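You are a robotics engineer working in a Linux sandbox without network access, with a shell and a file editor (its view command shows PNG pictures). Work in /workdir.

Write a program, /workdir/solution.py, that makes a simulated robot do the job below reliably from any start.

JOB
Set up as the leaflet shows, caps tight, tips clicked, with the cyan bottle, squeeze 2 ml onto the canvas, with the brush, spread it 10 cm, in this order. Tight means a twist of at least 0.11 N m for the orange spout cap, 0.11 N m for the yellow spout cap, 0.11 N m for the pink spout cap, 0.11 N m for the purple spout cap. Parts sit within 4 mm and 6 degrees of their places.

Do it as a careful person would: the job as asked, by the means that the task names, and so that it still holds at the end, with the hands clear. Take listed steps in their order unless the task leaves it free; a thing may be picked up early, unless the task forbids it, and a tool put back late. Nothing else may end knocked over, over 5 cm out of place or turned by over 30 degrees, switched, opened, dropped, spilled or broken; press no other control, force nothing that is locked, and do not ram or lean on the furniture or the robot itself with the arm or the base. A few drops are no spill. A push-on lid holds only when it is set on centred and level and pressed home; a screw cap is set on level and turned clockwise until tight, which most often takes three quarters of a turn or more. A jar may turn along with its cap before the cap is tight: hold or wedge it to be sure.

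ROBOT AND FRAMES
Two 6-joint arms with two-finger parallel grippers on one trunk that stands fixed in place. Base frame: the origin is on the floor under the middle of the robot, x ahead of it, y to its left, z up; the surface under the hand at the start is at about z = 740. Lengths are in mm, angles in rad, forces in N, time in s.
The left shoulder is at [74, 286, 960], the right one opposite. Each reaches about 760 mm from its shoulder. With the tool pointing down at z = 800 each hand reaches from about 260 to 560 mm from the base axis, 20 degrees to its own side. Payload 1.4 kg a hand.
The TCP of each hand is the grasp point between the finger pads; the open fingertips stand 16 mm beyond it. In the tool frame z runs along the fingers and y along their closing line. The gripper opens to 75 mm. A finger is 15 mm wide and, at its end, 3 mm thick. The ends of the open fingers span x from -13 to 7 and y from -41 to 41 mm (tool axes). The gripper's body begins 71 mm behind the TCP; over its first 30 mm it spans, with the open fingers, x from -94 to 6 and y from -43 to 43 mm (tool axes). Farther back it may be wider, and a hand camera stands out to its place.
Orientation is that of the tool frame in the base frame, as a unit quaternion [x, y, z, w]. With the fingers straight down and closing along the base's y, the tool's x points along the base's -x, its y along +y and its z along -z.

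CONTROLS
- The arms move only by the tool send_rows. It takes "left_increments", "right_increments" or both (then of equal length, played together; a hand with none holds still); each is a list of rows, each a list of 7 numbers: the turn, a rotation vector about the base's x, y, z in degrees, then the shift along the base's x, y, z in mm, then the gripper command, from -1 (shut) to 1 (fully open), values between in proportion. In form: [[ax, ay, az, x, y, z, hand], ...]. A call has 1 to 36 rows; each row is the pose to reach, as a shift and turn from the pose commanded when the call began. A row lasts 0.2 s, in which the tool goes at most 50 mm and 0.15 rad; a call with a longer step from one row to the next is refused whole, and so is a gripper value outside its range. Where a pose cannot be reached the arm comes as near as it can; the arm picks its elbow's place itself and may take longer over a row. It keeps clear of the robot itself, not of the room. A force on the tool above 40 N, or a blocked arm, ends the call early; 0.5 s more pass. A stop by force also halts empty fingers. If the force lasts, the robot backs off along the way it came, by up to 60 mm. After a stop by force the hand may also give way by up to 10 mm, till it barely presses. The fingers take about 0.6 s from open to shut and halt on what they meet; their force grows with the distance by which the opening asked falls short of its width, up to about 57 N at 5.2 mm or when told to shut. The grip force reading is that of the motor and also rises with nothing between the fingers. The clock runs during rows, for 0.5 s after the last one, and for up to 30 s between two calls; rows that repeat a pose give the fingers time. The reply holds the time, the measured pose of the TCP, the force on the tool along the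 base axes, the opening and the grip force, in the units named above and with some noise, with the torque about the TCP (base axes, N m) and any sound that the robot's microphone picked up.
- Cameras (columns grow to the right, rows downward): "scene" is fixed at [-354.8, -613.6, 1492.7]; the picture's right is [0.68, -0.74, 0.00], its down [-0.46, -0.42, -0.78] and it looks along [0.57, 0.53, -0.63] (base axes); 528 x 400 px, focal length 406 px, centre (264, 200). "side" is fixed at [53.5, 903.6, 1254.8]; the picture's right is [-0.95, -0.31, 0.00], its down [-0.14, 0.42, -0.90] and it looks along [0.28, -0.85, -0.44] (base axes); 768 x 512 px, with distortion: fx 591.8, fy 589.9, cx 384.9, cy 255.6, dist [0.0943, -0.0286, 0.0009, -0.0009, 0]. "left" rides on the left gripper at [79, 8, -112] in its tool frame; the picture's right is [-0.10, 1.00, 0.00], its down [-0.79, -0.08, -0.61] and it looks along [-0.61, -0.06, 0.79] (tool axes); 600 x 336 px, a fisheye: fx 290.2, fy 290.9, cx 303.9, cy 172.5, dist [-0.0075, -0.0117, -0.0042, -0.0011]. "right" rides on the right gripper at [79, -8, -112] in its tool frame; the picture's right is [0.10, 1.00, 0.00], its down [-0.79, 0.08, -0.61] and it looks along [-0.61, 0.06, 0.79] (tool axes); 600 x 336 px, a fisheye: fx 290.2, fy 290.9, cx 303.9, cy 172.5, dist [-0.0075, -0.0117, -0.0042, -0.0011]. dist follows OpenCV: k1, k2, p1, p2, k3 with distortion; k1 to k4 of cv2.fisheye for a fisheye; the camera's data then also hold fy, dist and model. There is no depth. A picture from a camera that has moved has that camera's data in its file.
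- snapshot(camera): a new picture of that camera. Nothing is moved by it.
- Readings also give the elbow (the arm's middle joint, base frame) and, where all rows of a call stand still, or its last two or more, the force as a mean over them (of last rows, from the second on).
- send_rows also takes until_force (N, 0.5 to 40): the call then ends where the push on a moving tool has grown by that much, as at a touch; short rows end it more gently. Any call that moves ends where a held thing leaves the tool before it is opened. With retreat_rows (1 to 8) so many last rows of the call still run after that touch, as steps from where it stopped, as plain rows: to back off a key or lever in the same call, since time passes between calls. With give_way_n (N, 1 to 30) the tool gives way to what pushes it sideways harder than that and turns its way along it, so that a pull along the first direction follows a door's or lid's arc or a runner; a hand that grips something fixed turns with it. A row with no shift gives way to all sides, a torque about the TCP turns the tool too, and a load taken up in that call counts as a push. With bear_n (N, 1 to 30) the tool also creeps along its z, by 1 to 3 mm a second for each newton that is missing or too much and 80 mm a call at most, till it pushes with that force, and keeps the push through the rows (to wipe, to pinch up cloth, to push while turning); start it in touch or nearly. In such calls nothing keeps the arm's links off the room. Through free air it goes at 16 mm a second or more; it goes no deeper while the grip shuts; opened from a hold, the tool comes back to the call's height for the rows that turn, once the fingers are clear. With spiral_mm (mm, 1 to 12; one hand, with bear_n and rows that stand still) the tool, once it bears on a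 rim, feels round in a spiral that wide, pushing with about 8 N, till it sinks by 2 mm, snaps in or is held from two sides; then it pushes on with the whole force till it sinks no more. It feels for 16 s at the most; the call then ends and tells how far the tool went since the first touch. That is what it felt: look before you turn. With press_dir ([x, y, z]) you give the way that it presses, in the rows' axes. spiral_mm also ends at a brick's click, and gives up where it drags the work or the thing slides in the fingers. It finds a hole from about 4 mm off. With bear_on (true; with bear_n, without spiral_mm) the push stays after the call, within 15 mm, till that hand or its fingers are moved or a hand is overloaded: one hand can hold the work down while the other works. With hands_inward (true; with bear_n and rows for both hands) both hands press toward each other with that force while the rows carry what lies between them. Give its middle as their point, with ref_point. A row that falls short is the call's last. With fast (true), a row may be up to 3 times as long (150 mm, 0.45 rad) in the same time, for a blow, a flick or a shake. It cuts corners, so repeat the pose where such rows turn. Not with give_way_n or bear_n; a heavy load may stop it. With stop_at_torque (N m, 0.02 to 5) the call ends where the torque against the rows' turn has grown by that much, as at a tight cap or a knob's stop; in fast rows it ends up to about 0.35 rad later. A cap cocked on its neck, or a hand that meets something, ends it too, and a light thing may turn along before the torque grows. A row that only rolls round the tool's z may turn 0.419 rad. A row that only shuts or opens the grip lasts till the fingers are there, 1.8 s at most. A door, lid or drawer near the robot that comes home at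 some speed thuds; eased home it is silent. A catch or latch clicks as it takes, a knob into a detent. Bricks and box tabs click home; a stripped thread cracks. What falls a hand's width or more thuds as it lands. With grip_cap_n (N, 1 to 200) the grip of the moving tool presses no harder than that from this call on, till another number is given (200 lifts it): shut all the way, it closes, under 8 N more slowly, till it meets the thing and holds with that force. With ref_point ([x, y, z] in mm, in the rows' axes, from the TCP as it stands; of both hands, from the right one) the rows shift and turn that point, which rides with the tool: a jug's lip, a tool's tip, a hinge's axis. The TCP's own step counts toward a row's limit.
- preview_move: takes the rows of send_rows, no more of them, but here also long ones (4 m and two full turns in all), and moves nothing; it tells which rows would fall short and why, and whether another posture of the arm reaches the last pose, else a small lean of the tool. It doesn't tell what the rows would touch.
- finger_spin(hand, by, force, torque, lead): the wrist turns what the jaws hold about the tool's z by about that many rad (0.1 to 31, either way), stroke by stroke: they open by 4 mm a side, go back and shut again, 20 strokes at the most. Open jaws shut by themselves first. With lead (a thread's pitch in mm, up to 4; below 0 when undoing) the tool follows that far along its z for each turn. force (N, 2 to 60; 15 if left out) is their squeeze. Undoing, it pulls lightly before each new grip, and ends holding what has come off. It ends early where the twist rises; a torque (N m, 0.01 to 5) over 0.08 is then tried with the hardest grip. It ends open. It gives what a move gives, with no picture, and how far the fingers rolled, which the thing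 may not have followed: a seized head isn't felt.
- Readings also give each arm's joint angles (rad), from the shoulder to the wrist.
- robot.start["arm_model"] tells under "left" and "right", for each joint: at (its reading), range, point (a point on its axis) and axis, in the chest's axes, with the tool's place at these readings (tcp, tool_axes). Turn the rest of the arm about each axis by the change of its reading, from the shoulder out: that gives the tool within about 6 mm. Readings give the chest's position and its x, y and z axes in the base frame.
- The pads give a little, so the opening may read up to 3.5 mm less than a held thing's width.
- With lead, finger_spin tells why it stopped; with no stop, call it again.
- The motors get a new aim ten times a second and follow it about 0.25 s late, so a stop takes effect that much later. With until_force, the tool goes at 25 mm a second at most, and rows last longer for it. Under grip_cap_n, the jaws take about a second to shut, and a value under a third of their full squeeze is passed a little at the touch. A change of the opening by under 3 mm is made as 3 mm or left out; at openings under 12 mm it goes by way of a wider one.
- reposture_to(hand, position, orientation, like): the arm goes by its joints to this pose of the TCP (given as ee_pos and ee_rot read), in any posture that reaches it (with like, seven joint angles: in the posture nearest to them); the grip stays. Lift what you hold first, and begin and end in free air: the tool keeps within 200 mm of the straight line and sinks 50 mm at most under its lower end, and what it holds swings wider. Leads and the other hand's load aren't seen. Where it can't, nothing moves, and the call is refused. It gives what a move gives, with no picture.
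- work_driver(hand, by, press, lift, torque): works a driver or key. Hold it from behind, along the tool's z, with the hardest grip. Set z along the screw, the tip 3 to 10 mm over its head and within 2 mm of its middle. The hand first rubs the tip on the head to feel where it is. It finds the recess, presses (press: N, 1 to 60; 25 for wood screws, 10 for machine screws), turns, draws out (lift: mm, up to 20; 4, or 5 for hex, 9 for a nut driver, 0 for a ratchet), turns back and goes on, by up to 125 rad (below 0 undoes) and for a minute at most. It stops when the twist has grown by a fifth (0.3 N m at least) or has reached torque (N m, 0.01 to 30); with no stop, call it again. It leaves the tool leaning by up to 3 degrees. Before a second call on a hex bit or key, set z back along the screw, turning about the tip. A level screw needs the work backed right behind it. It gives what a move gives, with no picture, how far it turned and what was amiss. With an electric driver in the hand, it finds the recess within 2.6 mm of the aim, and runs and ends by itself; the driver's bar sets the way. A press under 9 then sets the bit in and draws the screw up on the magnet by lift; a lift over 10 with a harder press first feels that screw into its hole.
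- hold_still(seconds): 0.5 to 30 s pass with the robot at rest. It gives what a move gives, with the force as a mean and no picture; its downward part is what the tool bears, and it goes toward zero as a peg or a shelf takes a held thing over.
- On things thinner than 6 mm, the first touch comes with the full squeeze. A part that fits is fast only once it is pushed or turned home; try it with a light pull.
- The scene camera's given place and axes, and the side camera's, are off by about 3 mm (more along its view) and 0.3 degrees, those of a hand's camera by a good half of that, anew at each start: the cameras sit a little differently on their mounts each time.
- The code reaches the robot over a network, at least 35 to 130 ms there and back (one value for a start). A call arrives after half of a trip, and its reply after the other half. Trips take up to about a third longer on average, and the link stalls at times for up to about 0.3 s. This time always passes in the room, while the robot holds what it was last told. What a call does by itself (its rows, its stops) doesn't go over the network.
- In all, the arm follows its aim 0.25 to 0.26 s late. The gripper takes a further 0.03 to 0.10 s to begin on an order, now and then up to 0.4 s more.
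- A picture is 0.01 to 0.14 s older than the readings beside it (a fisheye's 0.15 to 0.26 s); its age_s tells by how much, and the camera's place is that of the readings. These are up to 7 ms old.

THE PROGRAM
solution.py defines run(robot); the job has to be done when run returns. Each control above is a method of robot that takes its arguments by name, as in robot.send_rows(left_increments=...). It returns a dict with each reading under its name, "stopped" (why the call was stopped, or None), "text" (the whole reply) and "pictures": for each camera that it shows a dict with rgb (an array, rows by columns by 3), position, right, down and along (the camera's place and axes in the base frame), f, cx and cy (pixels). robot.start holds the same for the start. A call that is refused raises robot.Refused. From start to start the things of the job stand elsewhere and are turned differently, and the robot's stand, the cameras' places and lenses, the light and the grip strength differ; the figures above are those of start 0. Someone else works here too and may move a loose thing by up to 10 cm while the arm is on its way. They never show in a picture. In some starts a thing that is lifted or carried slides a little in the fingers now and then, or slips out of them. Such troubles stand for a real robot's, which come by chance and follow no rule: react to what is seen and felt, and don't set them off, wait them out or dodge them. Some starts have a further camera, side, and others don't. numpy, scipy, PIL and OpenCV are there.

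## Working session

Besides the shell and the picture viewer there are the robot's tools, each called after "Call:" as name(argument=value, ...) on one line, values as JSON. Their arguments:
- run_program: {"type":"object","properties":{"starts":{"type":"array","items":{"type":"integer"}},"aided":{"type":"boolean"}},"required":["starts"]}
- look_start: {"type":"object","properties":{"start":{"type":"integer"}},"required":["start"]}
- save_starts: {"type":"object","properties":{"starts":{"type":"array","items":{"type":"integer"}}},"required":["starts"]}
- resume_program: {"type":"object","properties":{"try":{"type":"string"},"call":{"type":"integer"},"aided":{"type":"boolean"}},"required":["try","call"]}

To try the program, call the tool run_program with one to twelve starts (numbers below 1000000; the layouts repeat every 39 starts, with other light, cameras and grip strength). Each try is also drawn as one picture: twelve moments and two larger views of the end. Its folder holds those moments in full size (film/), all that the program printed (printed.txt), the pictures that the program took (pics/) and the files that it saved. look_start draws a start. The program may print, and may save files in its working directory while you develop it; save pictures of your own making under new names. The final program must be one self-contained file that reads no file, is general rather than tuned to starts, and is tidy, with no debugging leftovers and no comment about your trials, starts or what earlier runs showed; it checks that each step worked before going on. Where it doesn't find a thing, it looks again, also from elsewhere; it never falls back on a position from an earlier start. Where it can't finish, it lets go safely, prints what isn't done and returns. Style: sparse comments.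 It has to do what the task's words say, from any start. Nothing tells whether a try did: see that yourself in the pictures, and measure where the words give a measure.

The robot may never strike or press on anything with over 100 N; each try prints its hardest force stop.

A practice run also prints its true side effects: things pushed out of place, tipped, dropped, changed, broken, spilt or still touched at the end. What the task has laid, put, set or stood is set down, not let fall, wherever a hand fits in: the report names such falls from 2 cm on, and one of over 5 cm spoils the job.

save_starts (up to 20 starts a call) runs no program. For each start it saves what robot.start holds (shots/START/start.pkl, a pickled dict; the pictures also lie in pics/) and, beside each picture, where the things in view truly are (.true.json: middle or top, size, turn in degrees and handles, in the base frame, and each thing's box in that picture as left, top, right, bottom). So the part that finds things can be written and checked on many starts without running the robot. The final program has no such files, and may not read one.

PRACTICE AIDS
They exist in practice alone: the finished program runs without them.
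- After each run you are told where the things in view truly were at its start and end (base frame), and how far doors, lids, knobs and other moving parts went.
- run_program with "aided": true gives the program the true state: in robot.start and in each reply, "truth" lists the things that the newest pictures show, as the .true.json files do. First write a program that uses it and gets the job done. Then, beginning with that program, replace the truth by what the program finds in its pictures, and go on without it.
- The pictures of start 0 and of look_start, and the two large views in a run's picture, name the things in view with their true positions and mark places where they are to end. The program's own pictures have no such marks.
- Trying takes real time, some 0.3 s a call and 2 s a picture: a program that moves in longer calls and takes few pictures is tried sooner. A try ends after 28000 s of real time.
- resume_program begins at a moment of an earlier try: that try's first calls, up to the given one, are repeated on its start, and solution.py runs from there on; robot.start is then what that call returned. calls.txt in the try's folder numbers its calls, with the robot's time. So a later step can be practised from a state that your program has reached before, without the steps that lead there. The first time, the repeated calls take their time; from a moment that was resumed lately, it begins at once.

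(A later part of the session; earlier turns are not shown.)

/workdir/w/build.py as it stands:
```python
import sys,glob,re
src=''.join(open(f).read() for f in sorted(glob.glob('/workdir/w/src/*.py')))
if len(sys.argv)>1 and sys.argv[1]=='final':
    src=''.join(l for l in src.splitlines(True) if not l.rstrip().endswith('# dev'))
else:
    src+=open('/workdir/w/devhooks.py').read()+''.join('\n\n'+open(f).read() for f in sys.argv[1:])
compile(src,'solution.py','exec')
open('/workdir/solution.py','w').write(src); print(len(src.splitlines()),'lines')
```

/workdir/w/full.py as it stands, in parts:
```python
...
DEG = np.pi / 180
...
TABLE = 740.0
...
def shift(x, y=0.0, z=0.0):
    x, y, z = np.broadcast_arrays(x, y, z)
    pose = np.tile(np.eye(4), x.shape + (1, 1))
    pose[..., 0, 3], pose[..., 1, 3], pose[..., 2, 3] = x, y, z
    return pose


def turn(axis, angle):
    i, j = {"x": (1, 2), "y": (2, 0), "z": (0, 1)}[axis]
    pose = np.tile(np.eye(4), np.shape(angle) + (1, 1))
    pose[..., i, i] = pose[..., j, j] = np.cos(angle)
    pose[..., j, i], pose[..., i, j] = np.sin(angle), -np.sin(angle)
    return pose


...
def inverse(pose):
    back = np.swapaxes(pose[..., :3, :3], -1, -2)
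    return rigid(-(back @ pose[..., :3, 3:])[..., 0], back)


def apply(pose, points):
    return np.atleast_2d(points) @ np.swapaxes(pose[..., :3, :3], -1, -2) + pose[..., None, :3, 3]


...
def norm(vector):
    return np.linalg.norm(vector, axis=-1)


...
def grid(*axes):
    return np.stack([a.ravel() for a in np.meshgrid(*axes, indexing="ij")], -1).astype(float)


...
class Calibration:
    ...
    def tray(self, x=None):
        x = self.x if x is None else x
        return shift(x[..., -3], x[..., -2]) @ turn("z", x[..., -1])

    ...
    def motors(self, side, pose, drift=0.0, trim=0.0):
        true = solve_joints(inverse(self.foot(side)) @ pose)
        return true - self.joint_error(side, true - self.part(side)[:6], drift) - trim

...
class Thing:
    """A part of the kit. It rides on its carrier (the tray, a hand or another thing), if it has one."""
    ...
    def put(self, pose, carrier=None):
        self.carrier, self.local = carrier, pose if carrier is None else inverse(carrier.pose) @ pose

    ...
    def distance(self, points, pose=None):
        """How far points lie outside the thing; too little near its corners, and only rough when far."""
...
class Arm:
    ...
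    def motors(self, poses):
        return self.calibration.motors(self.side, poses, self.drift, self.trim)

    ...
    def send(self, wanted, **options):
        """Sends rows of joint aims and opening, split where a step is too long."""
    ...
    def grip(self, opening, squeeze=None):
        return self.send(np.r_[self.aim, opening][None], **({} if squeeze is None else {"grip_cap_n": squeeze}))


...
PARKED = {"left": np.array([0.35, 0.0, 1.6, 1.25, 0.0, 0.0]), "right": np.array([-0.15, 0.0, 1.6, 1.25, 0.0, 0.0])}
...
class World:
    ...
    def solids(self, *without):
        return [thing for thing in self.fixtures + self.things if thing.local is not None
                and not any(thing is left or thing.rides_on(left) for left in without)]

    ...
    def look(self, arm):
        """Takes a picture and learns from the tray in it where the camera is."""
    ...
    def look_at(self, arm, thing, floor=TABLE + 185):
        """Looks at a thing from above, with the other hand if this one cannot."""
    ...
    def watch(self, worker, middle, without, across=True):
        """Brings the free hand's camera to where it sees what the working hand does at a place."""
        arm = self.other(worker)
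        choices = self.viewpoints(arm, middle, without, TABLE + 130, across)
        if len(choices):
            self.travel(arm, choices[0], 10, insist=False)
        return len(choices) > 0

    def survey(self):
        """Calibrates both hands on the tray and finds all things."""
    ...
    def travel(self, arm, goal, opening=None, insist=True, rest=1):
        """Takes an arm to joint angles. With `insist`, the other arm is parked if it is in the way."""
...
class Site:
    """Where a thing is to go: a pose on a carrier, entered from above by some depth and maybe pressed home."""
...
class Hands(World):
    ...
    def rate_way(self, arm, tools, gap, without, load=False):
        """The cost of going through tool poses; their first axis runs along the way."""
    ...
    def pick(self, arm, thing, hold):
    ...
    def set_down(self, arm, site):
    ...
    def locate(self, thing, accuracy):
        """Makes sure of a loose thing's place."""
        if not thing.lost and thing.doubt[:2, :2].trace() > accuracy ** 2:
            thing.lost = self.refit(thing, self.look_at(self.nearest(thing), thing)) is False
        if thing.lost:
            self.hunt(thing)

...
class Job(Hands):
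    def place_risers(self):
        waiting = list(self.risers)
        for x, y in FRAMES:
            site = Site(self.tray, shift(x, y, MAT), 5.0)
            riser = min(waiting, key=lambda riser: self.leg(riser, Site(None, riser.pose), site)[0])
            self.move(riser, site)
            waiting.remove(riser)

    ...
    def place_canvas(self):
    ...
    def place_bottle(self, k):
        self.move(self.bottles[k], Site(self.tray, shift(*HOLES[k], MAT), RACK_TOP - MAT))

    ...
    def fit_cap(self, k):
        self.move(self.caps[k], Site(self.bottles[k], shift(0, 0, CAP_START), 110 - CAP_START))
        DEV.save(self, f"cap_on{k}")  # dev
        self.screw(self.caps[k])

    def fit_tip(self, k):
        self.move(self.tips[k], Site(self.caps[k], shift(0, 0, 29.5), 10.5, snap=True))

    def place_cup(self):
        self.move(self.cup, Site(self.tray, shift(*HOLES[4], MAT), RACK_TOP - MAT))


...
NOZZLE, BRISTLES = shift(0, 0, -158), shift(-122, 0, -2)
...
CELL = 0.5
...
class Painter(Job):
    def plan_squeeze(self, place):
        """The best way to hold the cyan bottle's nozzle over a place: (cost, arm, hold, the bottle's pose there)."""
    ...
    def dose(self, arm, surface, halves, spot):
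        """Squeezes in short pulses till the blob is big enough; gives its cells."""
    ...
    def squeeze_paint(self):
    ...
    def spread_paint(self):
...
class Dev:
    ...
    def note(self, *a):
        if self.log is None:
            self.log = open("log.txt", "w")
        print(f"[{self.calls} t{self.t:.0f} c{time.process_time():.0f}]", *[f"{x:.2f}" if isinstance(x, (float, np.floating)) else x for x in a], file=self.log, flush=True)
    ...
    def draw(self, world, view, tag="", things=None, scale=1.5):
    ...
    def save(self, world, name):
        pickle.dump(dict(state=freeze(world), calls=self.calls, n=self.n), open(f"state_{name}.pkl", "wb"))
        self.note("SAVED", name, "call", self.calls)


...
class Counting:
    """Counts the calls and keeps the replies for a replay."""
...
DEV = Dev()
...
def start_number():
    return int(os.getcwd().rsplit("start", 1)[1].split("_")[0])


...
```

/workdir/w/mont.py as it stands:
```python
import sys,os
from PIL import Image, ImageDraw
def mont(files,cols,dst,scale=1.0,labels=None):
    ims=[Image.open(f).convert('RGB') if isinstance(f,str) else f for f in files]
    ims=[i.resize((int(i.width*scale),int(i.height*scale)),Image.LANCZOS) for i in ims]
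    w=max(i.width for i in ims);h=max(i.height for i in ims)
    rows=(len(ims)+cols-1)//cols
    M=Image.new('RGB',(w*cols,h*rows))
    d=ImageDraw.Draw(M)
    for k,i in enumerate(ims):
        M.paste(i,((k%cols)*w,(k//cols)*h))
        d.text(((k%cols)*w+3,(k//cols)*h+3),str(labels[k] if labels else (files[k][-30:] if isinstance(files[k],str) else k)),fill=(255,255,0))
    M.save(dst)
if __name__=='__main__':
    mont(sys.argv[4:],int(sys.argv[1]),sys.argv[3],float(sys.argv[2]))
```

```bash
cd /workdir/w; cat > y3.py <<'E'
def blob_test(w):
    cyan, arm = w.cyan, w.arms[1]
    w.locate(cyan, 2.0)
    places = apply(w.tray.pose, grid(np.arange(-170, 200, 10), np.arange(-450, -60, 10), [TABLE]))
    free = np.min([o.distance(places + (0, 0, h)) for o in w.solids() + w.room for h in (8, 50)], 0)
    score = np.minimum(free, 60) - 0.08 * norm(places[:, :2] - (400, -200))
    chosen = []
    while len(chosen) < 12:
        chosen.append(places[score.argmax()]); score[norm(places - chosen[-1]) < 52] = -1e9
    _, arm, hold, pose, _ = w.plan_squeeze(chosen[0] + (0, 0, 20))
    w.pick(arm, cyan, hold)
    home = Site(None, cyan.former, keyed=True)
    for cap in (8, 2, 7, 2, 10, 2, 10, 4, 2):
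        arm.grip(0, cap); DEV.note("CAP", cap, arm.squeeze)
        arm.send(np.tile(np.r_[arm.aim, 0], (4, 1)), grip_cap_n=cap); DEV.note("CAP after", cap, arm.squeeze)
    done = 0
    for place in chosen:
        azimuth, dip, spin = grid(np.arange(0, 360, 15), (30, 40, 50, 60), np.arange(0, 360, 15)).T * DEG
        poses = shift(*place + (0, 0, 40)) @ turn("z", azimuth) @ turn("y", np.pi / 2 + dip) @ turn("z", spin) @ NOZZLE
        tools = poses @ inverse(cyan.local)
        cost = w.rate_way(arm, tools[None], 45, (cyan,), True) + 8 * (np.pi / 2 - dip) ** 2
        if not np.isfinite(cost.min()): continue
        try:
            w.travel(arm, arm.motors(tools[cost.argmin()]))
            if not w.watch(arm, place, (), False): continue
            cells = w.dose(arm, shift(*place), (35, 35), np.zeros(3))
        except Failed as e:
            DEV.note("TROUBLE", e); continue
        DEV.note("BLOB", place, len(cells) * CELL ** 2); done += 1
        DEV.draw(w, w.look(arm), "own", [cyan])
        if done >= 5: break
    w.set_down(arm, home)
    w.travel(arm, PARKED["right"])
    blob = Thing("blob", "tip", "teal"); blob.put(shift(*chosen[0]))
    DEV.draw(w, w.look_at(arm, blob, TABLE + 160), "blob", [blob])


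def run(robot):
    w = Painter(Counting(robot)); w.survey(); DEV.save(w, "survey")
    n = start_number()
    if n == 15:
        blob_test(w)
    elif n in (1, 23):
        w.place_risers(); DEV.save(w, "risers")
        w.place_canvas(); DEV.save(w, "canvas")
        w.squeeze_paint(); DEV.save(w, "paint")
        w.spread_paint()
    else:
        k = {27: 0, 5: 0, 6: 2}[n]
        w.place_bottle(k); DEV.save(w, "bottle")
        w.fit_cap(k); DEV.save(w, "cap")
        w.fit_tip(k); DEV.save(w, "tip")
        w.place_cup()
    for arm in w.arms:
        w.travel(arm, PARKED[arm.side])
    DEV.save(w, "end")
E
python build.py y3.py
```

```text
2064 lines
```

Call:
run_program(starts=[1,23,27,5,6,15], aided=true)

```text
start 1: the program crashed; ended at 374 s after 170 calls; force stops 0; side effects: spilled 4 ml or g; something was spilt; picture: runs/023_start1/film.png
truly, at the start (base frame, mm): stool riser middle [427.0, 491.0, 770.0], turned -129.0 degrees; stool riser middle [424.0, 570.0, 770.0], turned 57.0 degrees; stool riser middle [367.0, 272.0, 770.0], turned 168.0 degrees; stool riser middle [440.0, 320.0, 770.0], turned 60.0 degrees; canvas middle [560.0, 385.0, 799.0], turned -90.0 degrees; short orange bottle middle [548.0, -437.0, 795.0], turned -68.0 degrees; short yellow bottle middle [400.0, -487.0, 795.0], turned -136.0 degrees; short pink bottle middle [364.0, -237.0, 795.0], turned -160.0 degrees; short purple bottle middle [344.0, -370.0, 795.0], turned -87.0 degrees; small drip cup middle [323.0, -457.0, 770.0], turned 76.0 degrees; orange spout cap middle [346.0, -111.0, 760.0], turned -173.0 degrees; orange spout tip middle [419.0, -281.0, 749.0], turned 124.0 degrees; yellow spout cap middle [399.0, -161.0, 760.0],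 turned 172.0 degrees; yellow spout tip middle [659.0, -169.0, 749.0], turned 133.0 degrees; pink spout cap middle [503.0, -207.0, 760.0], turned 29.0 degrees; pink spout tip middle [625.0, -245.0, 749.0], turned -27.0 degrees
truly, at the end (base frame, mm): stool riser middle [521.0, -56.0, 784.0], turned 180.0 degrees; stool riser middle [437.0, -55.0, 784.0], turned 0.0 degrees; stool riser middle [520.0, 155.0, 784.0], turned 180.0 degrees; stool riser middle [437.0, 154.0, 784.0], turned 90.0 degrees; canvas middle [477.0, 50.0, 823.0], turned -90.0 degrees; short orange bottle middle [548.0, -437.0, 795.0], turned -68.0 degrees; short yellow bottle middle [400.0, -487.0, 795.0], turned -136.0 degrees; short pink bottle middle [364.0, -237.0, 795.0], turned -160.0 degrees; short purple bottle middle [344.0, -370.0, 795.0], turned -87.0 degrees; small drip cup middle [323.0, -457.0, 770.0], turned 76.0 degrees; orange spout cap middle [346.0, -111.0, 760.0], turned -173.0 degrees; orange spout tip middle [419.0, -281.0, 749.0], turned 124.0 degrees; yellow spout cap middle [399.0, -161.0, 760.0], turned 172.0 degrees; yellow spout tip middle [659.0, -169.0, 749.0], turned 133.0 degrees; pink spout cap middle [503.0, -207.0, 760.0], turned 29.0 degrees; pink spout tip middle [625.0, -245.0, 749.0], turned -27.0 degrees
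Traceback (most recent call last):
  File "solution.py", line 2055, in run
    w.spread_paint()
    ~~~~~~~~~~~~~~^^
  File "solution.py", line 1858, in spread_paint
    self.pick(arm, brush, hold)
    ~~~~~~~~~^^^^^^^^^^^^^^^^^^
  File "solution.py", line 1440, in pick
    raise Failed(f"the fingers missed the {thing.name}")
<run_path>.Failed: the fingers missed the brush

start 23: the program crashed; ended at 287 s after 133 calls; force stops 0; side effects: pour riser is still touched; picture: runs/023_start23/film.png
truly, at the start (base frame, mm): stool riser middle [464.0, 343.0, 770.0], turned -22.0 degrees; stool riser middle [477.0, 252.0, 770.0], turned -83.0 degrees; stool riser middle [404.0, 461.0, 770.0], turned 144.0 degrees; stool riser middle [387.0, 202.0, 770.0], turned 133.0 degrees; canvas middle [610.0, 285.0, 799.0], turned -90.0 degrees; short orange bottle middle [602.0, -468.0, 795.0], turned 165.0 degrees; short yellow bottle middle [474.0, -558.0, 795.0], turned 72.0 degrees; short pink bottle middle [388.0, -406.0, 795.0], turned 160.0 degrees; short purple bottle middle [504.0, -343.0, 795.0], turned -87.0 degrees; small drip cup middle [498.0, -438.0, 770.0], turned 129.0 degrees; orange spout cap middle [598.0, -322.0, 760.0], turned 45.0 degrees; orange spout tip middle [561.0, -263.0, 749.0], turned -158.0 degrees; yellow spout cap middle [352.0, -248.0, 760.0], turned 27.0 degrees; yellow spout tip middle [540.0, -531.0, 749.0], turned 177.0 degrees; pink spout cap middle [510.0, -280.0, 760.0], turned -75.0 degrees; pink spout tip middle [491.0, -496.0, 749.0], turned 83.0 degrees
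truly, at the end (base frame, mm): stool riser middle [464.0, 343.0, 770.0], turned -22.0 degrees; stool riser middle [485.0, -155.0, 792.0], turned 178.0 degrees; stool riser middle [570.0, 54.0, 784.0], turned 90.0 degrees; stool riser middle [571.0, -156.0, 784.0], turned 90.0 degrees; canvas middle [610.0, 285.0, 799.0], turned -90.0 degrees; short orange bottle middle [602.0, -468.0, 795.0], turned 165.0 degrees; short yellow bottle middle [474.0, -558.0, 795.0], turned 72.0 degrees; short pink bottle middle [388.0, -406.0, 795.0], turned 160.0 degrees; short purple bottle middle [504.0, -343.0, 795.0], turned -87.0 degrees; small drip cup middle [498.0, -438.0, 770.0], turned 129.0 degrees; orange spout cap middle [598.0, -322.0, 760.0], turned 45.0 degrees; orange spout tip middle [561.0, -263.0, 749.0], turned -158.0 degrees; yellow spout cap middle [352.0, -248.0, 760.0], turned 27.0 degrees; yellow spout tip middle [540.0, -531.0, 749.0], turned 177.0 degrees; pink spout cap middle [510.0, -280.0, 760.0], turned -75.0 degrees; pink spout tip middle [491.0, -496.0, 749.0], turned 83.0 degrees
Traceback (most recent call last):
  File "solution.py", line 2052, in run
    w.place_risers(); DEV.save(w, "risers")
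    ~~~~~~~~~~~~~~^^
  File "solution.py", line 1585, in place_risers
    self.move(riser, site)
    ~~~~~~~~~^^^^^^^^^^^^^
  File "solution.py", line 1552, in move
    self.set_down(arm, end)
    ~~~~~~~~~~~~~^^^^^^^^^^
  File "solution.py", line 1513, in set_down
    raise Failed(f"the {thing.name} does not go into its place")
<run_path>.Failed: the riser does not go into its place

start 27: the program ran to its end; ended at 383 s after 165 calls; force stops 0; side effects: none; picture: runs/023_start27/film.png
truly, at the start (base frame, mm): stool riser middle [242.0, 339.0, 770.0], turned -110.0 degrees; stool riser middle [332.0, 322.0, 770.0], turned 160.0 degrees; stool riser middle [317.0, 472.0, 770.0], turned -5.0 degrees; stool riser middle [231.0, 251.0, 770.0], turned 59.0 degrees; canvas middle [460.0, 435.0, 799.0], turned -90.0 degrees; short orange bottle middle [522.0, -158.0, 795.0], turned 114.0 degrees; short yellow bottle middle [299.0, -178.0, 795.0], turned -172.0 degrees; short pink bottle middle [412.0, -134.0, 795.0], turned 34.0 degrees; short purple bottle middle [292.0, -282.0, 795.0], turned -169.0 degrees; small drip cup middle [412.0, -371.0, 770.0], turned -30.0 degrees; orange spout cap middle [237.0, -103.0, 760.0], turned 12.0 degrees; orange spout tip middle [348.0, -144.0, 749.0], turned 78.0 degrees; yellow spout cap middle [611.0, -261.0, 760.0], turned -22.0 degrees; yellow spout tip middle [343.0, -397.0, 749.0], turned 64.0 degrees; pink spout cap middle [235.0, -204.0, 760.0], turned -108.0 degrees; pink spout tip middle [209.0, -345.0, 749.0], turned -157.0 degrees
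truly, at the end (base frame, mm): stool riser middle [242.0, 339.0, 770.0], turned -110.0 degrees; stool riser middle [332.0, 322.0, 770.0], turned 160.0 degrees; stool riser middle [317.0, 472.0, 770.0], turned -5.0 degrees; stool riser middle [231.0, 251.0, 770.0], turned 59.0 degrees; canvas middle [460.0, 435.0, 799.0], turned -90.0 degrees; short orange bottle middle [508.0, 237.0, 809.0], turned 15.0 degrees; short yellow bottle middle [299.0, -178.0, 795.0], turned -172.0 degrees; short pink bottle middle [412.0, -134.0, 795.0], turned 34.0 degrees; short purple bottle middle [292.0, -282.0, 795.0], turned -169.0 degrees; small drip cup middle [508.0, -36.0, 784.0], turned 1.0 degrees; orange spout cap middle [508.0, 237.0, 871.0], turned -8.0 degrees; orange spout tip middle [508.0, 237.0, 891.0], turned 143.0 degrees; yellow spout cap middle [611.0, -261.0, 760.0], turned -22.0 degrees; yellow spout tip middle [343.0, -397.0, 749.0], turned 64.0 degrees; pink spout cap middle [235.0, -204.0, 760.0], turned -108.0 degrees; pink spout tip middle [209.0, -345.0, 749.0], turned -157.0 degrees

start 5: the program ran to its end; ended at 428 s after 185 calls; force stops 0; side effects: none; picture: runs/023_start5/film.png
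truly, at the start (base frame, mm): stool riser middle [476.0, 309.0, 770.0], turned 33.0 degrees; stool riser middle [392.0, 319.0, 770.0], turned -122.0 degrees; stool riser middle [454.0, 513.0, 770.0], turned 76.0 degrees; stool riser middle [380.0, 208.0, 770.0], turned 132.0 degrees; canvas middle [610.0, 385.0, 799.0], turned -90.0 degrees; short orange bottle middle [481.0, -351.0, 795.0], turned -93.0 degrees; short yellow bottle middle [570.0, -443.0, 795.0], turned -49.0 degrees; short pink bottle middle [424.0, -277.0, 795.0], turned -119.0 degrees; short purple bottle middle [440.0, -451.0, 795.0], turned 4.0 degrees; small drip cup middle [677.0, -185.0, 770.0], turned 124.0 degrees; orange spout cap middle [436.0, -164.0, 760.0], turned 10.0 degrees; orange spout tip middle [655.0, -391.0, 749.0], turned -26.0 degrees; yellow spout cap middle [354.0, -252.0, 760.0], turned -28.0 degrees; yellow spout tip middle [575.0, -155.0, 749.0], turned 88.0 degrees; pink spout cap middle [622.0, -260.0, 760.0], turned -40.0 degrees; pink spout tip middle [357.0, -160.0, 749.0], turned -14.0 degrees
truly, at the end (base frame, mm): stool riser middle [476.0, 309.0, 770.0], turned 33.0 degrees; stool riser middle [392.0, 319.0, 770.0], turned -122.0 degrees; stool riser middle [454.0, 513.0, 770.0], turned 76.0 degrees; stool riser middle [380.0, 208.0, 770.0], turned 132.0 degrees; canvas middle [610.0, 385.0, 799.0], turned -90.0 degrees; short orange bottle middle [659.0, 186.0, 809.0], turned -151.0 degrees; short yellow bottle middle [570.0, -443.0, 795.0], turned -49.0 degrees; short pink bottle middle [424.0, -277.0, 795.0], turned -119.0 degrees; short purple bottle middle [440.0, -451.0, 795.0], turned 4.0 degrees; small drip cup middle [657.0, -85.0, 784.0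], turned 134.0 degrees; orange spout cap middle [659.0, 186.0, 871.0], turned -49.0 degrees; orange spout tip middle [659.0, 186.0, 891.0], turned 104.0 degrees; yellow spout cap middle [354.0, -252.0, 760.0], turned -28.0 degrees; yellow spout tip middle [575.0, -155.0, 749.0], turned 88.0 degrees; pink spout cap middle [622.0, -260.0, 760.0], turned -40.0 degrees; pink spout tip middle [357.0, -160.0, 749.0], turned -14.0 degrees

start 6: the program crashed; ended at 227 s after 87 calls; force stops 0; side effects: none; picture: runs/023_start6/film.png
truly, at the start (base frame, mm): stool riser middle [383.0, 389.0, 770.0], turned 70.0 degrees; stool riser middle [359.0, 271.0, 770.0], turned -171.0 degrees; stool riser middle [308.0, 363.0, 770.0], turned -88.0 degrees; stool riser middle [276.0, 242.0, 770.0], turned 153.0 degrees; canvas middle [510.0, 335.0, 799.0], turned -90.0 degrees; short orange bottle middle [383.0, -299.0, 795.0], turned -6.0 degrees; short yellow bottle middle [454.0, -339.0, 795.0], turned 79.0 degrees; short pink bottle middle [448.0, -467.0, 795.0], turned 32.0 degrees; short purple bottle middle [632.0, -247.0, 795.0], turned -133.0 degrees; small drip cup middle [530.0, -308.0, 770.0], turned -3.0 degrees; orange spout cap middle [398.0, -238.0, 760.0], turned 104.0 degrees; orange spout tip middle [258.0, -476.0, 749.0], turned 10.0 degrees; yellow spout cap middle [638.0, -393.0, 760.0], turned -91.0 degrees; yellow spout tip middle [303.0, -479.0, 749.0], turned 98.0 degrees; pink spout cap middle [227.0, -349.0, 760.0], turned -116.0 degrees; pink spout tip middle [478.0, -235.0, 749.0], turned 96.0 degrees
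truly, at the end (base frame, mm): stool riser middle [383.0, 389.0, 770.0], turned 70.0 degrees; stool riser middle [359.0, 271.0, 770.0], turned -171.0 degrees; stool riser middle [308.0, 363.0, 770.0], turned -88.0 degrees; stool riser middle [276.0, 242.0, 770.0], turned 153.0 degrees; canvas middle [510.0, 335.0, 799.0], turned -90.0 degrees; short orange bottle middle [383.0, -299.0, 795.0], turned -6.0 degrees; short yellow bottle middle [454.0, -339.0, 795.0], turned 79.0 degrees; short pink bottle middle [557.0, 0.0, 809.0], turned 82.0 degrees; short purple bottle middle [632.0, -247.0, 795.0], turned -133.0 degrees; small drip cup middle [530.0, -308.0, 770.0], turned -3.0 degrees; orange spout cap middle [398.0, -238.0, 760.0], turned 104.0 degrees; orange spout tip middle [258.0, -476.0, 749.0], turned 10.0 degrees; yellow spout cap middle [638.0, -393.0, 760.0], turned -91.0 degrees; yellow spout tip middle [303.0, -479.0, 749.0], turned 98.0 degrees; pink spout cap middle [258.0, -182.0, 760.0], turned -47.0 degrees; pink spout tip middle [478.0, -235.0, 749.0], turned 96.0 degrees
Traceback (most recent call last):
  File "solution.py", line 2059, in run
    w.fit_cap(k); DEV.save(w, "cap")
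    ~~~~~~~~~^^^
  File "solution.py", line 1739, in fit_cap
    self.move(self.caps[k], Site(self.bottles[k], shift(0, 0, CAP_START), 110 - CAP_START))
    ~~~~~~~~~^^^^^^^^^^^^^^^^^^^^^^^^^^^^^^^^^^^^^^^^^^^^^^^^^^^^^^^^^^^^^^^^^^^^^^^^^^^^^^
  File "solution.py", line 1555, in move
    raise Failed(f"the {thing.name} is not in its place")
<run_path>.Failed: the pink cap is not in its place

start 15: the program ran to its end; ended at 335 s after 167 calls; force stops 0; side effects: spilled 23 ml or g; something was spilt; picture: runs/023_start15/film.png
truly, at the start (base frame, mm): stool riser middle [209.0, 389.0, 770.0], turned -6.0 degrees; stool riser middle [238.0, 208.0, 770.0], turned -7.0 degrees; stool riser middle [334.0, 445.0, 770.0], turned -161.0 degrees; stool riser middle [272.0, 308.0, 770.0], turned -130.0 degrees; canvas middle [460.0, 385.0, 799.0], turned -90.0 degrees; short orange bottle middle [397.0, -456.0, 795.0], turned 112.0 degrees; short yellow bottle middle [412.0, -296.0, 795.0], turned -33.0 degrees; short pink bottle middle [543.0, -348.0, 795.0], turned -117.0 degrees; short purple bottle middle [508.0, -432.0, 795.0], turned 78.0 degrees; small drip cup middle [306.0, -206.0, 770.0], turned -5.0 degrees; orange spout cap middle [583.0, -265.0, 760.0], turned -41.0 degrees; orange spout tip middle [256.0, -90.0, 749.0], turned 94.0 degrees; yellow spout cap middle [331.0, -318.0, 760.0], turned 87.0 degrees; yellow spout tip middle [496.0, -188.0, 749.0], turned -22.0 degrees; pink spout cap middle [240.0, -192.0, 760.0], turned 118.0 degrees; pink spout tip middle [236.0, -319.0, 749.0], turned 4.0 degrees
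truly, at the end (base frame, mm): stool riser middle [209.0, 389.0, 770.0], turned -6.0 degrees; stool riser middle [238.0, 208.0, 770.0], turned -7.0 degrees; stool riser middle [334.0, 445.0, 770.0], turned -161.0 degrees; stool riser middle [272.0, 308.0, 770.0], turned -130.0 degrees; canvas middle [460.0, 385.0, 799.0], turned -90.0 degrees; short orange bottle middle [399.0, -458.0, 795.0], turned 111.0 degrees; short yellow bottle middle [415.0, -295.0, 795.0], turned -35.0 degrees; short pink bottle middle [543.0, -348.0, 795.0], turned -117.0 degrees; short purple bottle middle [508.0, -432.0, 795.0], turned 78.0 degrees; small drip cup middle [306.0, -205.0, 770.0], turned -5.0 degrees; orange spout cap middle [583.0, -265.0, 760.0], turned -41.0 degrees; orange spout tip middle [256.0, -90.0, 749.0], turned 94.0 degrees; yellow spout cap middle [331.0, -318.0, 760.0], turned 87.0 degrees; yellow spout tip middle [496.0, -188.0, 749.0], turned -22.0 degrees; pink spout cap middle [240.0, -192.0, 760.0], turned 118.0 degrees; pink spout tip middle [236.0, -319.0, 749.0], turned 4.0 degrees
```

```bash
cd /workdir/runs; grep -v "sent\|view \|gauge\|tray \|viewpoints" 023_start1/log.txt | sed -n '/SAVED risers/,$p' | cut -c1-220
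```

```text
[106 t228 c50] SAVED risers call 106
[108 t232 c50] refit canvas 0.84 72.00 [ 1.14  0.64  0.03 -0.   -0.   -0.05] [0.6  0.47]
[108 t232 c51] canvas hold [-65.  64.] 25.00 1.00 20.00 5.00 2.56 3.80
[111 t244 c52] settle [ 0.04  0.27 -1.01  1.    2.32  0.17]
[112 t247 c52] at grasp [-0.31  1.31 -1.58  0.19  0.55 -0.18]
[114 t249 c52] gripped [ -7.5   -1.26 -18.56  -0.9    3.97  -0.53]
[120 t266 c52] measured canvas 0.91 73.00 [ 3.71  2.59 40.29] lean 4.60
[121 t271 c53] settle [  0.51  -0.62   1.56 -16.45 -11.02   2.33]
[123 t271 c53] measured canvas 0.95 78.00 [-1.86  0.32 13.48] lean 4.88
[123 t271 c53] canvas miss [-1.24  0.5  -2.25  1.09  0.25 -0.2 ]
[124 t273 c53] touched [-0.46 -0.16  0.08  0.5   0.42 -0.18]
[129 t279 c53] PLACED canvas [-0.85  0.09  0.    0.    0.    0.12]
[129 t279 c53] SAVED canvas call 129
[129 t279 c54] painting 1 9.21 40.00 1.91 left 16.00 120.00 40.00 56.00
[129 t279 c54] painting -1 7.08 50.00 3.62 left 16.00 -156.00 40.00 56.00
[131 t288 c54] refit cyan bottle 1.00 68.00 [ 1.13 -0.45  0.1  -0.02  0.    0.  ] [1.07 0.77]
[132 t292 c54] settle [ 0.44 -0.4   0.32  2.07 -2.59  0.24]
[133 t294 c54] at grasp [-3.29 -0.9  -0.57]
[142 t315 c55] DOSE 8.00 area 0.00 volume 0.00 
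[145 t317 c55] DOSE 9.00 area 0.00 volume 0.00 
[148 t320 c56] DOSE 10.00 area 556.75 volume 1.97 [-11.36 -76.1    1.  ]
[151 t323 c56] DOSE 10.00 area 554.25 volume 1.96 [-11.49 -76.09   1.  ]
[154 t326 c56] DOSE 11.00 area 785.25 volume 3.03 [-13.9  -75.56   1.  ]
[158 t344 c57] measured cyan bottle 1.00 47.00 [ 0.32  5.18 21.55] lean 0.71
[159 t348 c57] settle [  3.09  -0.36   4.74   2.7  -15.13   0.67]
[160 t350 c57] down [ 0.44 -0.41 -0.88 -0.03  0.   -0.19]
[162 t353 c57] SAVED paint call 162
[165 t364 c58] refit brush 0.89 139.00 [ 1.   -0.12  0.39  0.02  0.    0.22] [0.73 0.79]
[166 t368 c58] settle [0.33 0.53 0.19 0.07 2.51 3.53]
[167 t370 c58] at grasp [-0.83  2.12 -1.25]
```

```bash
cd /workdir/runs; sed -n '/SAVED canvas/,$p' 023_start1/log.txt | grep "sent\|DOSE\|TEXT" | cut -c1-220; echo; grep "CAP\|DOSE\|BLOB\|TROUBLE" 023_start15/log.txt | cut -c1-200
```

```text
[130 t288 c54]   sent r lag [-5.  6.  2. -6. -1. -6.] miss [-0.8 -2.3 -1.6] gap 59.30 gf 0.00 F [-0.3, 0.4, 0.9] T [0.04, 0.0, 0.01]  
[132 t292 c54]   sent r lag [-2.  1. -0. -3.  3.  1.] miss [ 0.3 -0.4  0.2] gap 59.30 gf 0.00 F [0.5, 0.0, 0.0] T [0.02, 0.0, -0.01]  
[133 t294 c54]   sent r lag [-7.  3. -2.  5. 12. -2.] miss [-0.3 -1.1 -2. ] gap 59.30 gf 0.10 F [-0.8, 0.1, 0.8] T [0.01, -0.03, -0.01]  
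[134 t296 c54]   sent r lag [ 1. -1. -0.  8.  4.  0.] miss [-0.8  1.1 -1.2] gap 44.90 gf 5.70 F [-0.61, 0.37, 0.8] T [-0.03, -0.01, 0.0] {'grip_cap_n': 2.0} 
[135 t298 c54]   sent r lag [ -3. -19.  -8. -23.   6.  -0.] miss [3.4 0.1 7.2] gap 44.60 gf 5.20 F [-0.3, 0.2, -3.0] T [-0.02, -0.05, 0.0]  
[136 t303 c55]   sent r lag [  2.  -0. -16. -16.  12.  11.] miss [-70.9 182.1  25.3] gap 44.60 gf 5.10 F [1.9, -1.5, -1.8] T [-0.02, -0.1, 0.06]  
[137 t308 c55]   sent r lag [  3.  -7.  -0. -15.  30.  10.] miss [-1.3  1.4  2.5] gap 44.60 gf 5.30 F [-2.9, -0.9, -1.4] T [-0.01, -0.02, 0.0]  
[138 t312 c55]   sent l lag [ 2. -6.  4. -1. -2.  9.] miss [0.6 2.  0.9] gap 9.10 gf 0.00 F [0.5, -0.3, -0.1] T [0.01, -0.03, 0.02]  
[140 t313 c55]   sent r lag [ 3. -6. -4. -7. 30.  6.] miss [-1.3  1.3  2.4] gap 44.60 gf 5.50 F [-2.23, -0.09, -0.94] T [-0.03, -0.05, -0.01] {'grip_cap_n': 8.0} 
[141 t315 c55]   sent r lag [  3.  -7.  -0. -15.  30.  10.] miss [-1.3  1.3  2.4] gap 44.60 gf 4.60 F [-1.93, -0.16, -1.13] T [-0.01, -0.03, -0.03] {'grip_cap_n': 2.0} 
[142 t315 c55] DOSE 8.00 area 0.00 volume 0.00 
[143 t316 c55]   sent r lag [  3.  -7.  -0. -15.  30.  10.] miss [-1.3  1.3  2.4] gap 44.60 gf 5.60 F [-1.57, -0.48, -1.23] T [-0.02, -0.02, -0.02] {'grip_cap_n': 9.0} 
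[144 t317 c55]   sent r lag [  3.  -7.  -0. -15.  30.  10.] miss [-1.3  1.3  2.4] gap 44.60 gf 5.10 F [-2.07, -0.44, -1.33] T [0.01, -0.06, 0.0] {'grip_cap_n': 2.0} 
[145 t317 c55] DOSE 9.00 area 0.00 volume 0.00 
[146 t319 c55]   sent r lag [ 3. -6. -4. -5. 31.  5.] miss [-1.6  1.2  2.6] gap 44.60 gf 11.10 F [1.38, -0.3, -1.56] T [0.0, -0.01, 0.0] {'grip_cap_n': 10.0} 
[147 t320 c55]   sent r lag [ 3. -6. -7.  3. 31.  0.] miss [-1.7  1.1  3. ] gap 44.60 gf 5.80 F [1.49, -0.41, -1.37] T [-0.01, -0.03, 0.0] {'grip_cap_n': 2.0} 
[148 t320 c56] DOSE 10.00 area 556.75 volume 1.97 [-11.36 -76.1    1.  ]
[149 t321 c56]   sent r lag [ 3. -7. -4. -4. 31.  4.] miss [-1.6  1.1  3. ] gap 44.60 gf 6.10 F [0.76, -0.36, -1.27] T [-0.01, 0.02, 0.0] {'grip_cap_n': 10.0} 
[150 t323 c56]   sent r lag [ 3. -7. -4. -4. 31.  4.] miss [-1.6  1.1  3. ] gap 44.60 gf 5.80 F [0.75, -0.11, -1.26] T [-0.03, -0.01, 0.02] {'grip_cap_n': 2.0} 
[151 t323 c56] DOSE 10.00 area 554.25 volume 1.96 [-11.49 -76.09   1.  ]
[152 t324 c56]   sent r lag [  3. -11.   1. -15.  28.   8.] miss [-1.4  1.2  3.3] gap 44.60 gf 10.90 F [1.48, -0.09, -1.87] T [0.0, 0.01, -0.03] {'grip_cap_n': 11.0} 
[153 t326 c56]   sent r lag [  3. -10.  -1. -11.  29.   3.] miss [-1.5  1.1  3.5] gap 44.60 gf 5.20 F [1.52, -0.26, -1.26] T [0.03, -0.04, 0.0] {'grip_cap_n': 2.0} 
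[154 t326 c56] DOSE 11.00 area 785.25 volume 3.03 [-13.9  -75.56   1.  ]
[155 t334 c56]   sent l lag [ 2.  7. -1. -4. -7.  6.] miss [ 0.8  0.7 -2.1] gap 9.10 gf 0.10 F [-3.9, -2.3, -4.2] T [0.03, 0.0, 0.01]  
[156 t340 c57]   sent r lag [ -4. -17.  -4. -25.   7.   2.] miss [  -3.4 -156.2  -80.1] gap 44.60 gf 6.70 F [-3.9, 0.2, -1.7] T [0.13, -0.03, -0.01]  
[157 t344 c57]   sent r lag [ -1.  -7.  -1. -33.  -5.  -6.] miss [ 0.6 -1.3  2.2] gap 44.60 gf 6.50 F [0.3, 0.4, -1.0] T [0.02, 0.04, -0.01]  
[159 t348 c57]   sent r lag [ -3. -12.  -7. -25.   4.   1.] miss [ 3.  -0.4  4.6] gap 44.60 gf 6.00 F [-0.4, -0.2, -1.3] T [-0.02, 0.04, -0.01]  
[160 t350 c57]   sent r lag [-3.  9.  3.  5.  8. -0.] miss [-0.5  0.4 -2.1] gap 44.60 gf 6.10 F [-2.1, 0.7, 1.4] T [-0.01, 0.0, -0.02]  
[161 t351 c57]   sent r lag [-2.  9.  2. -2.  6.  1.] miss [ 0.6  0.4 -0.7] gap 56.60 gf 0.00 F [-1.05, 0.08, 0.55] T [0.01, -0.05, -0.04]  
[162 t353 c57]   sent r lag [-0. -9.  7. -2.  1.  5.] miss [-1.3  0.5  1.7] gap 56.60 gf 0.10 F [0.3, -1.2, -1.4] T [-0.03, -0.04, 0.03]  
[163 t359 c57]   sent r lag [-4. -3. -8.  9.  6. -4.] miss [-1.  -0.2  2.8] gap 56.60 gf 0.00 F [-2.2, 1.7, -3.8] T [-0.04, -0.14, -0.06]  
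[164 t364 c57]   sent l lag [ 0.  6.  6. -7. -3.  8.] miss [-1.6  2.1 -3.5] gap 31.20 gf 0.10 F [-0.5, 0.5, 1.0] T [-0.01, 0.0, 0.04]  
[166 t368 c58]   sent l lag [-0.  1. -4.  2.  1. -3.] miss [0.3 0.5 0.2] gap 31.20 gf 0.00 F [-0.9, -1.8, -0.1] T [-0.01, -0.04, 0.0]  
[167 t370 c58]   sent l lag [ 1.  8.  2. -6.  0. -2.] miss [-0.8  2.1 -3.3] gap 31.20 gf 0.10 F [-0.2, -0.6, 1.3] T [0.01, 0.03, 0.02]  
[168 t371 c58]   sent l lag [ 1.  7.  4. -7.  1. -2.] miss [-1.2  2.2 -3.2] gap 21.40 gf 58.20 F [-1.11, 0.4, 1.11] T [-0.03, -0.03, 0.02] {'grip_cap_n': 200.0} 
[169 t372 c58]   sent l lag [ 1.  5.  6. -9.  0. -2.] miss [-1.1  2.2 -2.8] gap 31.40 gf 0.10 F [-0.91, 0.74, 0.61] T [-0.03, -0.02, 0.01]  
[170 t374 c58]   sent l lag [ -1. -11.  -3.   2.   1.  -3.] miss [ 1.2 -0.6  4. ] gap 31.40 gf 0.20 F [0.2, 0.3, -1.1] T [-0.03, -0.02, 0.02]  

[33 t99 c43] CAP 8 5.60
[34 t100 c43] CAP after 8 5.60
[35 t101 c43] CAP 2 5.40
[36 t103 c43] CAP after 2 5.90
[37 t104 c43] CAP 7 5.10
[38 t105 c43] CAP after 7 5.90
[39 t106 c43] CAP 2 5.80
[40 t107 c43] CAP after 2 5.50
[41 t108 c43] CAP 10 10.20
[42 t110 c43] CAP after 10 10.40
[43 t111 c43] CAP 2 5.50
[44 t113 c43] CAP after 2 6.00
[45 t114 c43] CAP 10 10.40
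[46 t115 c43] CAP after 10 10.50
[47 t117 c43] CAP 4 5.70
[48 t118 c43] CAP after 4 5.60
[49 t119 c43] CAP 2 6.40
[50 t120 c43] CAP after 2 5.70
[56 t137 c44] DOSE 8.00 area 0.00 volume 0.00 
[59 t139 c44] DOSE 9.00 area 0.00 volume 0.00 
[62 t142 c44] DOSE 10.00 area 260.25 volume 0.76 [-2.84 14.61  1.  ]
[65 t145 c44] DOSE 10.00 area 547.75 volume 1.93 [-4.99 13.9   1.  ]
[68 t148 c44] DOSE 10.00 area 738.75 volume 2.81 [-5.73 16.36  1.  ]
[68 t148 c44] BLOB [ 509.61 -259.21  740.  ] 738.75
[74 t155 c45] DOSE 8.00 area 0.00 volume 0.00 
[77 t158 c45] DOSE 9.00 area 0.00 volume 0.00 
[80 t161 c45] DOSE 10.00 area 405.00 volume 1.33 [-11.58  11.45   1.  ]
[83 t164 c45] DOSE 10.00 area 682.50 volume 2.55 [-11.45  12.13   1.  ]
[83 t164 c45] BLOB [ 449.39 -219.54  740.  ] 682.50
[90 t180 c45] DOSE 8.00 area 0.00 volume 0.00 
[93 t182 c46] DOSE 9.00 area 0.00 volume 0.00 
[96 t185 c46] DOSE 10.00 area 0.00 volume 0.00 
[99 t188 c46] DOSE 11.00 area 82.00 volume 0.18 [-18.15   9.44   1.  ]
[102 t191 c46] DOSE 11.00 area 146.75 volume 0.37 [-19.16  11.23   1.  ]
[105 t194 c46] DOSE 11.00 area 224.25 volume 0.63 [-18.08  11.82   1.  ]
[108 t197 c46] DOSE 11.00 area 316.75 volume 0.98 [-17.49  12.7    1.  ]
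[111 t200 c47] DOSE 11.00 area 412.75 volume 1.36 [-16.96  13.37   1.  ]
[114 t203 c47] DOSE 11.00 area 484.50 volume 1.66 [-16.37  13.88   1.  ]
[117 t205 c47] DOSE 11.00 area 532.00 volume 1.87 [-16.13  14.22   1.  ]
[120 t208 c47] DOSE 11.00 area 566.75 volume 2.02 [-15.74  14.45   1.  ]
[123 t210 c47] DOSE 11.00 area 627.50 volume 2.29 [-15.05  14.64   1.  ]
[123 t210 c47] BLOB [ 389.39 -219.87  740.  ] 627.50
[131 t239 c49] DOSE 8.00 area 0.00 volume 0.00 
[134 t241 c49] DOSE 9.00 area 0.00 volume 0.00 
[137 t244 c49] DOSE 10.00 area 394.75 volume 1.28 [ -3.07 -17.28   1.  ]
[140 t247 c49] DOSE 10.00 area 612.50 volume 2.22 [ -3.54 -16.98   1.  ]
[143 t249 c49] DOSE 10.00 area 842.25 volume 3.31 [ -3.54 -16.89   1.  ]
[143 t249 c49] BLOB [ 250.33 -390.64  740.  ] 842.25
[145 t256 c50] TROUBLE no free way for the arm
[148 t272 c51] TROUBLE the arm was stopped on its way
[154 t294 c52] DOSE 8.00 area 1169.75 volume 4.99 [14.77 20.82  1.  ]
[154 t294 c52] BLOB [ 349.61 -260.09  740.  ] 1169.75
```

```bash
cd /workdir/runs; ls 023_start1/v | tail -20 | tr '\n' ' '; echo; ls 023_start15/v | tr '\n' ' '; cat 023_start1/printed.txt | head -20; cat 023_start15/printed.txt | head
```

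```text
041.jpg 043.jpg 044.jpg 045.jpg 046.jpg 047.jpg 048.jpg 049.jpg 050.jpg 051.jpg 052.jpg 053.jpg 056.jpg 057.jpg 058.jpg 059.jpg 060.jpg p056.png p057.png p058.png 
001.jpg 002.jpg 003.jpg 004.jpg 005.jpg 006.jpg 007.jpg 008.jpg 009.jpg 010.jpg 011.jpg 012.jpg 015.jpg 016.jpg 017.jpg 018.jpg 021.jpg 022.jpg 023.jpg 027.jpg 028.jpg 029.jpg 030.jpg 031.jpg 032.jpg 033.jpg 034.jpg 035.jpg 036.jpg 039.jpg 040.jpg 041.jpg 042.jpg 043.jpg 044.jpg 045.jpg 046.jpg p015.png p016.png p017.png p021.png p022.png p027.png p028.png p029.png p030.png p031.png p032.png p033.png p034.png p035.png p039.png p040.png p041.png p043.png Traceback (most recent call last):
  File "<frozen runpy>", line 203, in _run_module_as_main
  File "<frozen runpy>", line 88, in _run_code
  File "solution.py", line 2055, in run
    w.spread_paint()
    ~~~~~~~~~~~~~~^^
  File "solution.py", line 1858, in spread_paint
    self.pick(arm, brush, hold)
    ~~~~~~~~~^^^^^^^^^^^^^^^^^^
  File "solution.py", line 1440, in pick
    raise Failed(f"the fingers missed the {thing.name}")
<run_path>.Failed: the fingers missed the brush
```

View /workdir/runs/023_start1/film.png

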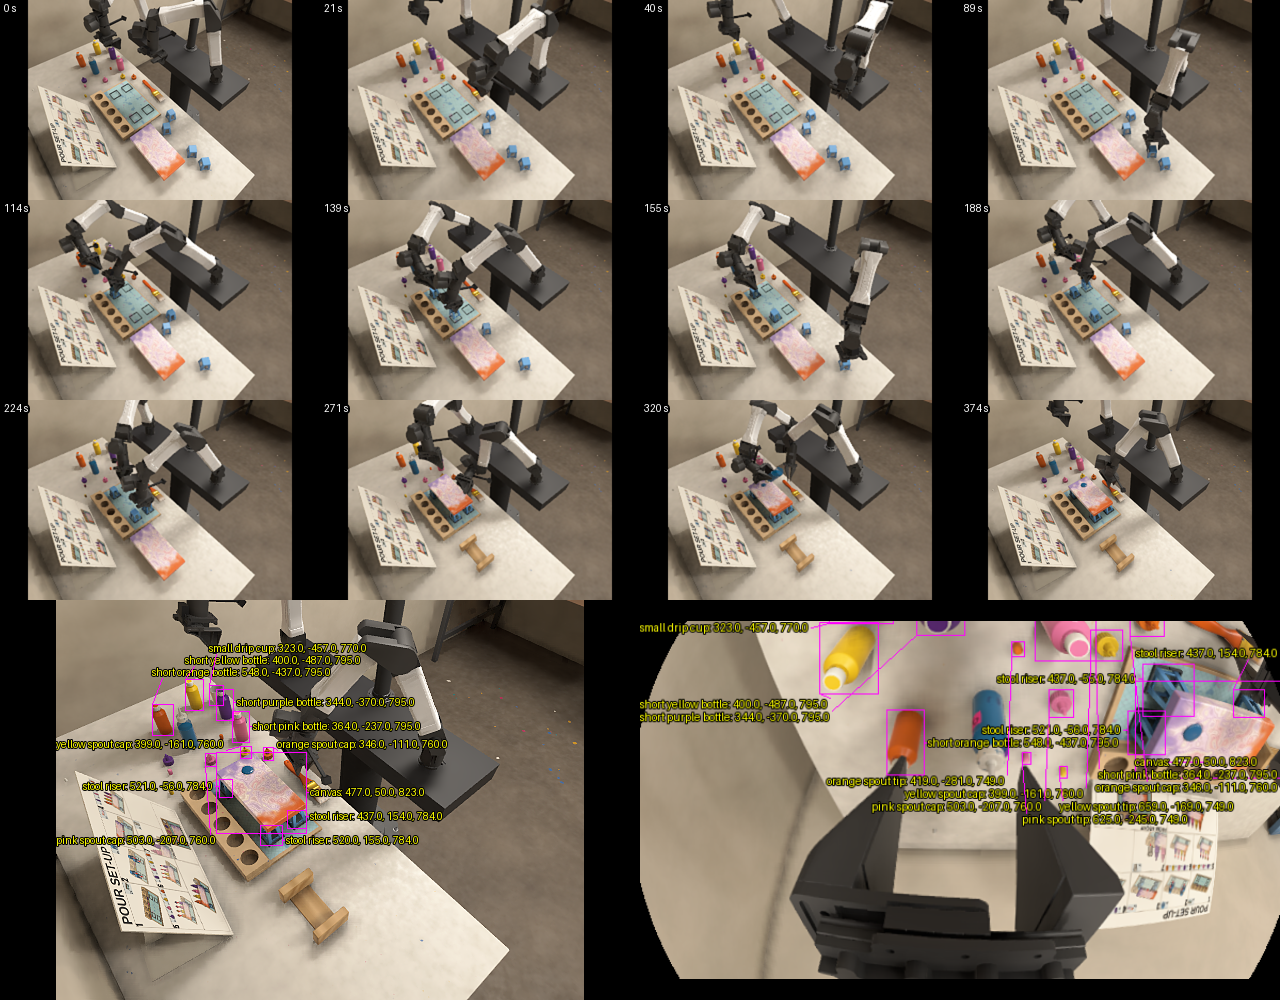

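```bash
cd /workdir/w; R=../runs/023_start1/v; python mont.py 2 0.8 a.png $R/053.jpg $R/056.jpg $R/058.jpg $R/060.jpg; R=../runs/023_start15/v;  python mont.py 3 0.6 b.png $R/01[578].jpg $R/02[237].jpg $R/03[056].jpg $R/04[1236].jpg; python mont.py 8 1 c.png $R/p*.png; ls ../runs/023_start1/film ../runs/023_start1/pics | head -30
```

```text
../runs/023_start1/film:
00_0s.png
01_21s.png
02_40s.png
03_89s.png
04_114s.png
05_139s.png
06_155s.png
07_188s.png
08_224s.png
09_271s.png
10_320s.png
11_374s.png

../runs/023_start1/pics:
000_left.json
000_left.png
000_right.json
000_right.png
000_scene.json
000_scene.png
000_side.json
000_side.png
005_left.json
005_left.png
008_left.json
008_left.png
010_left.json
010_left.png
013_left.json
```

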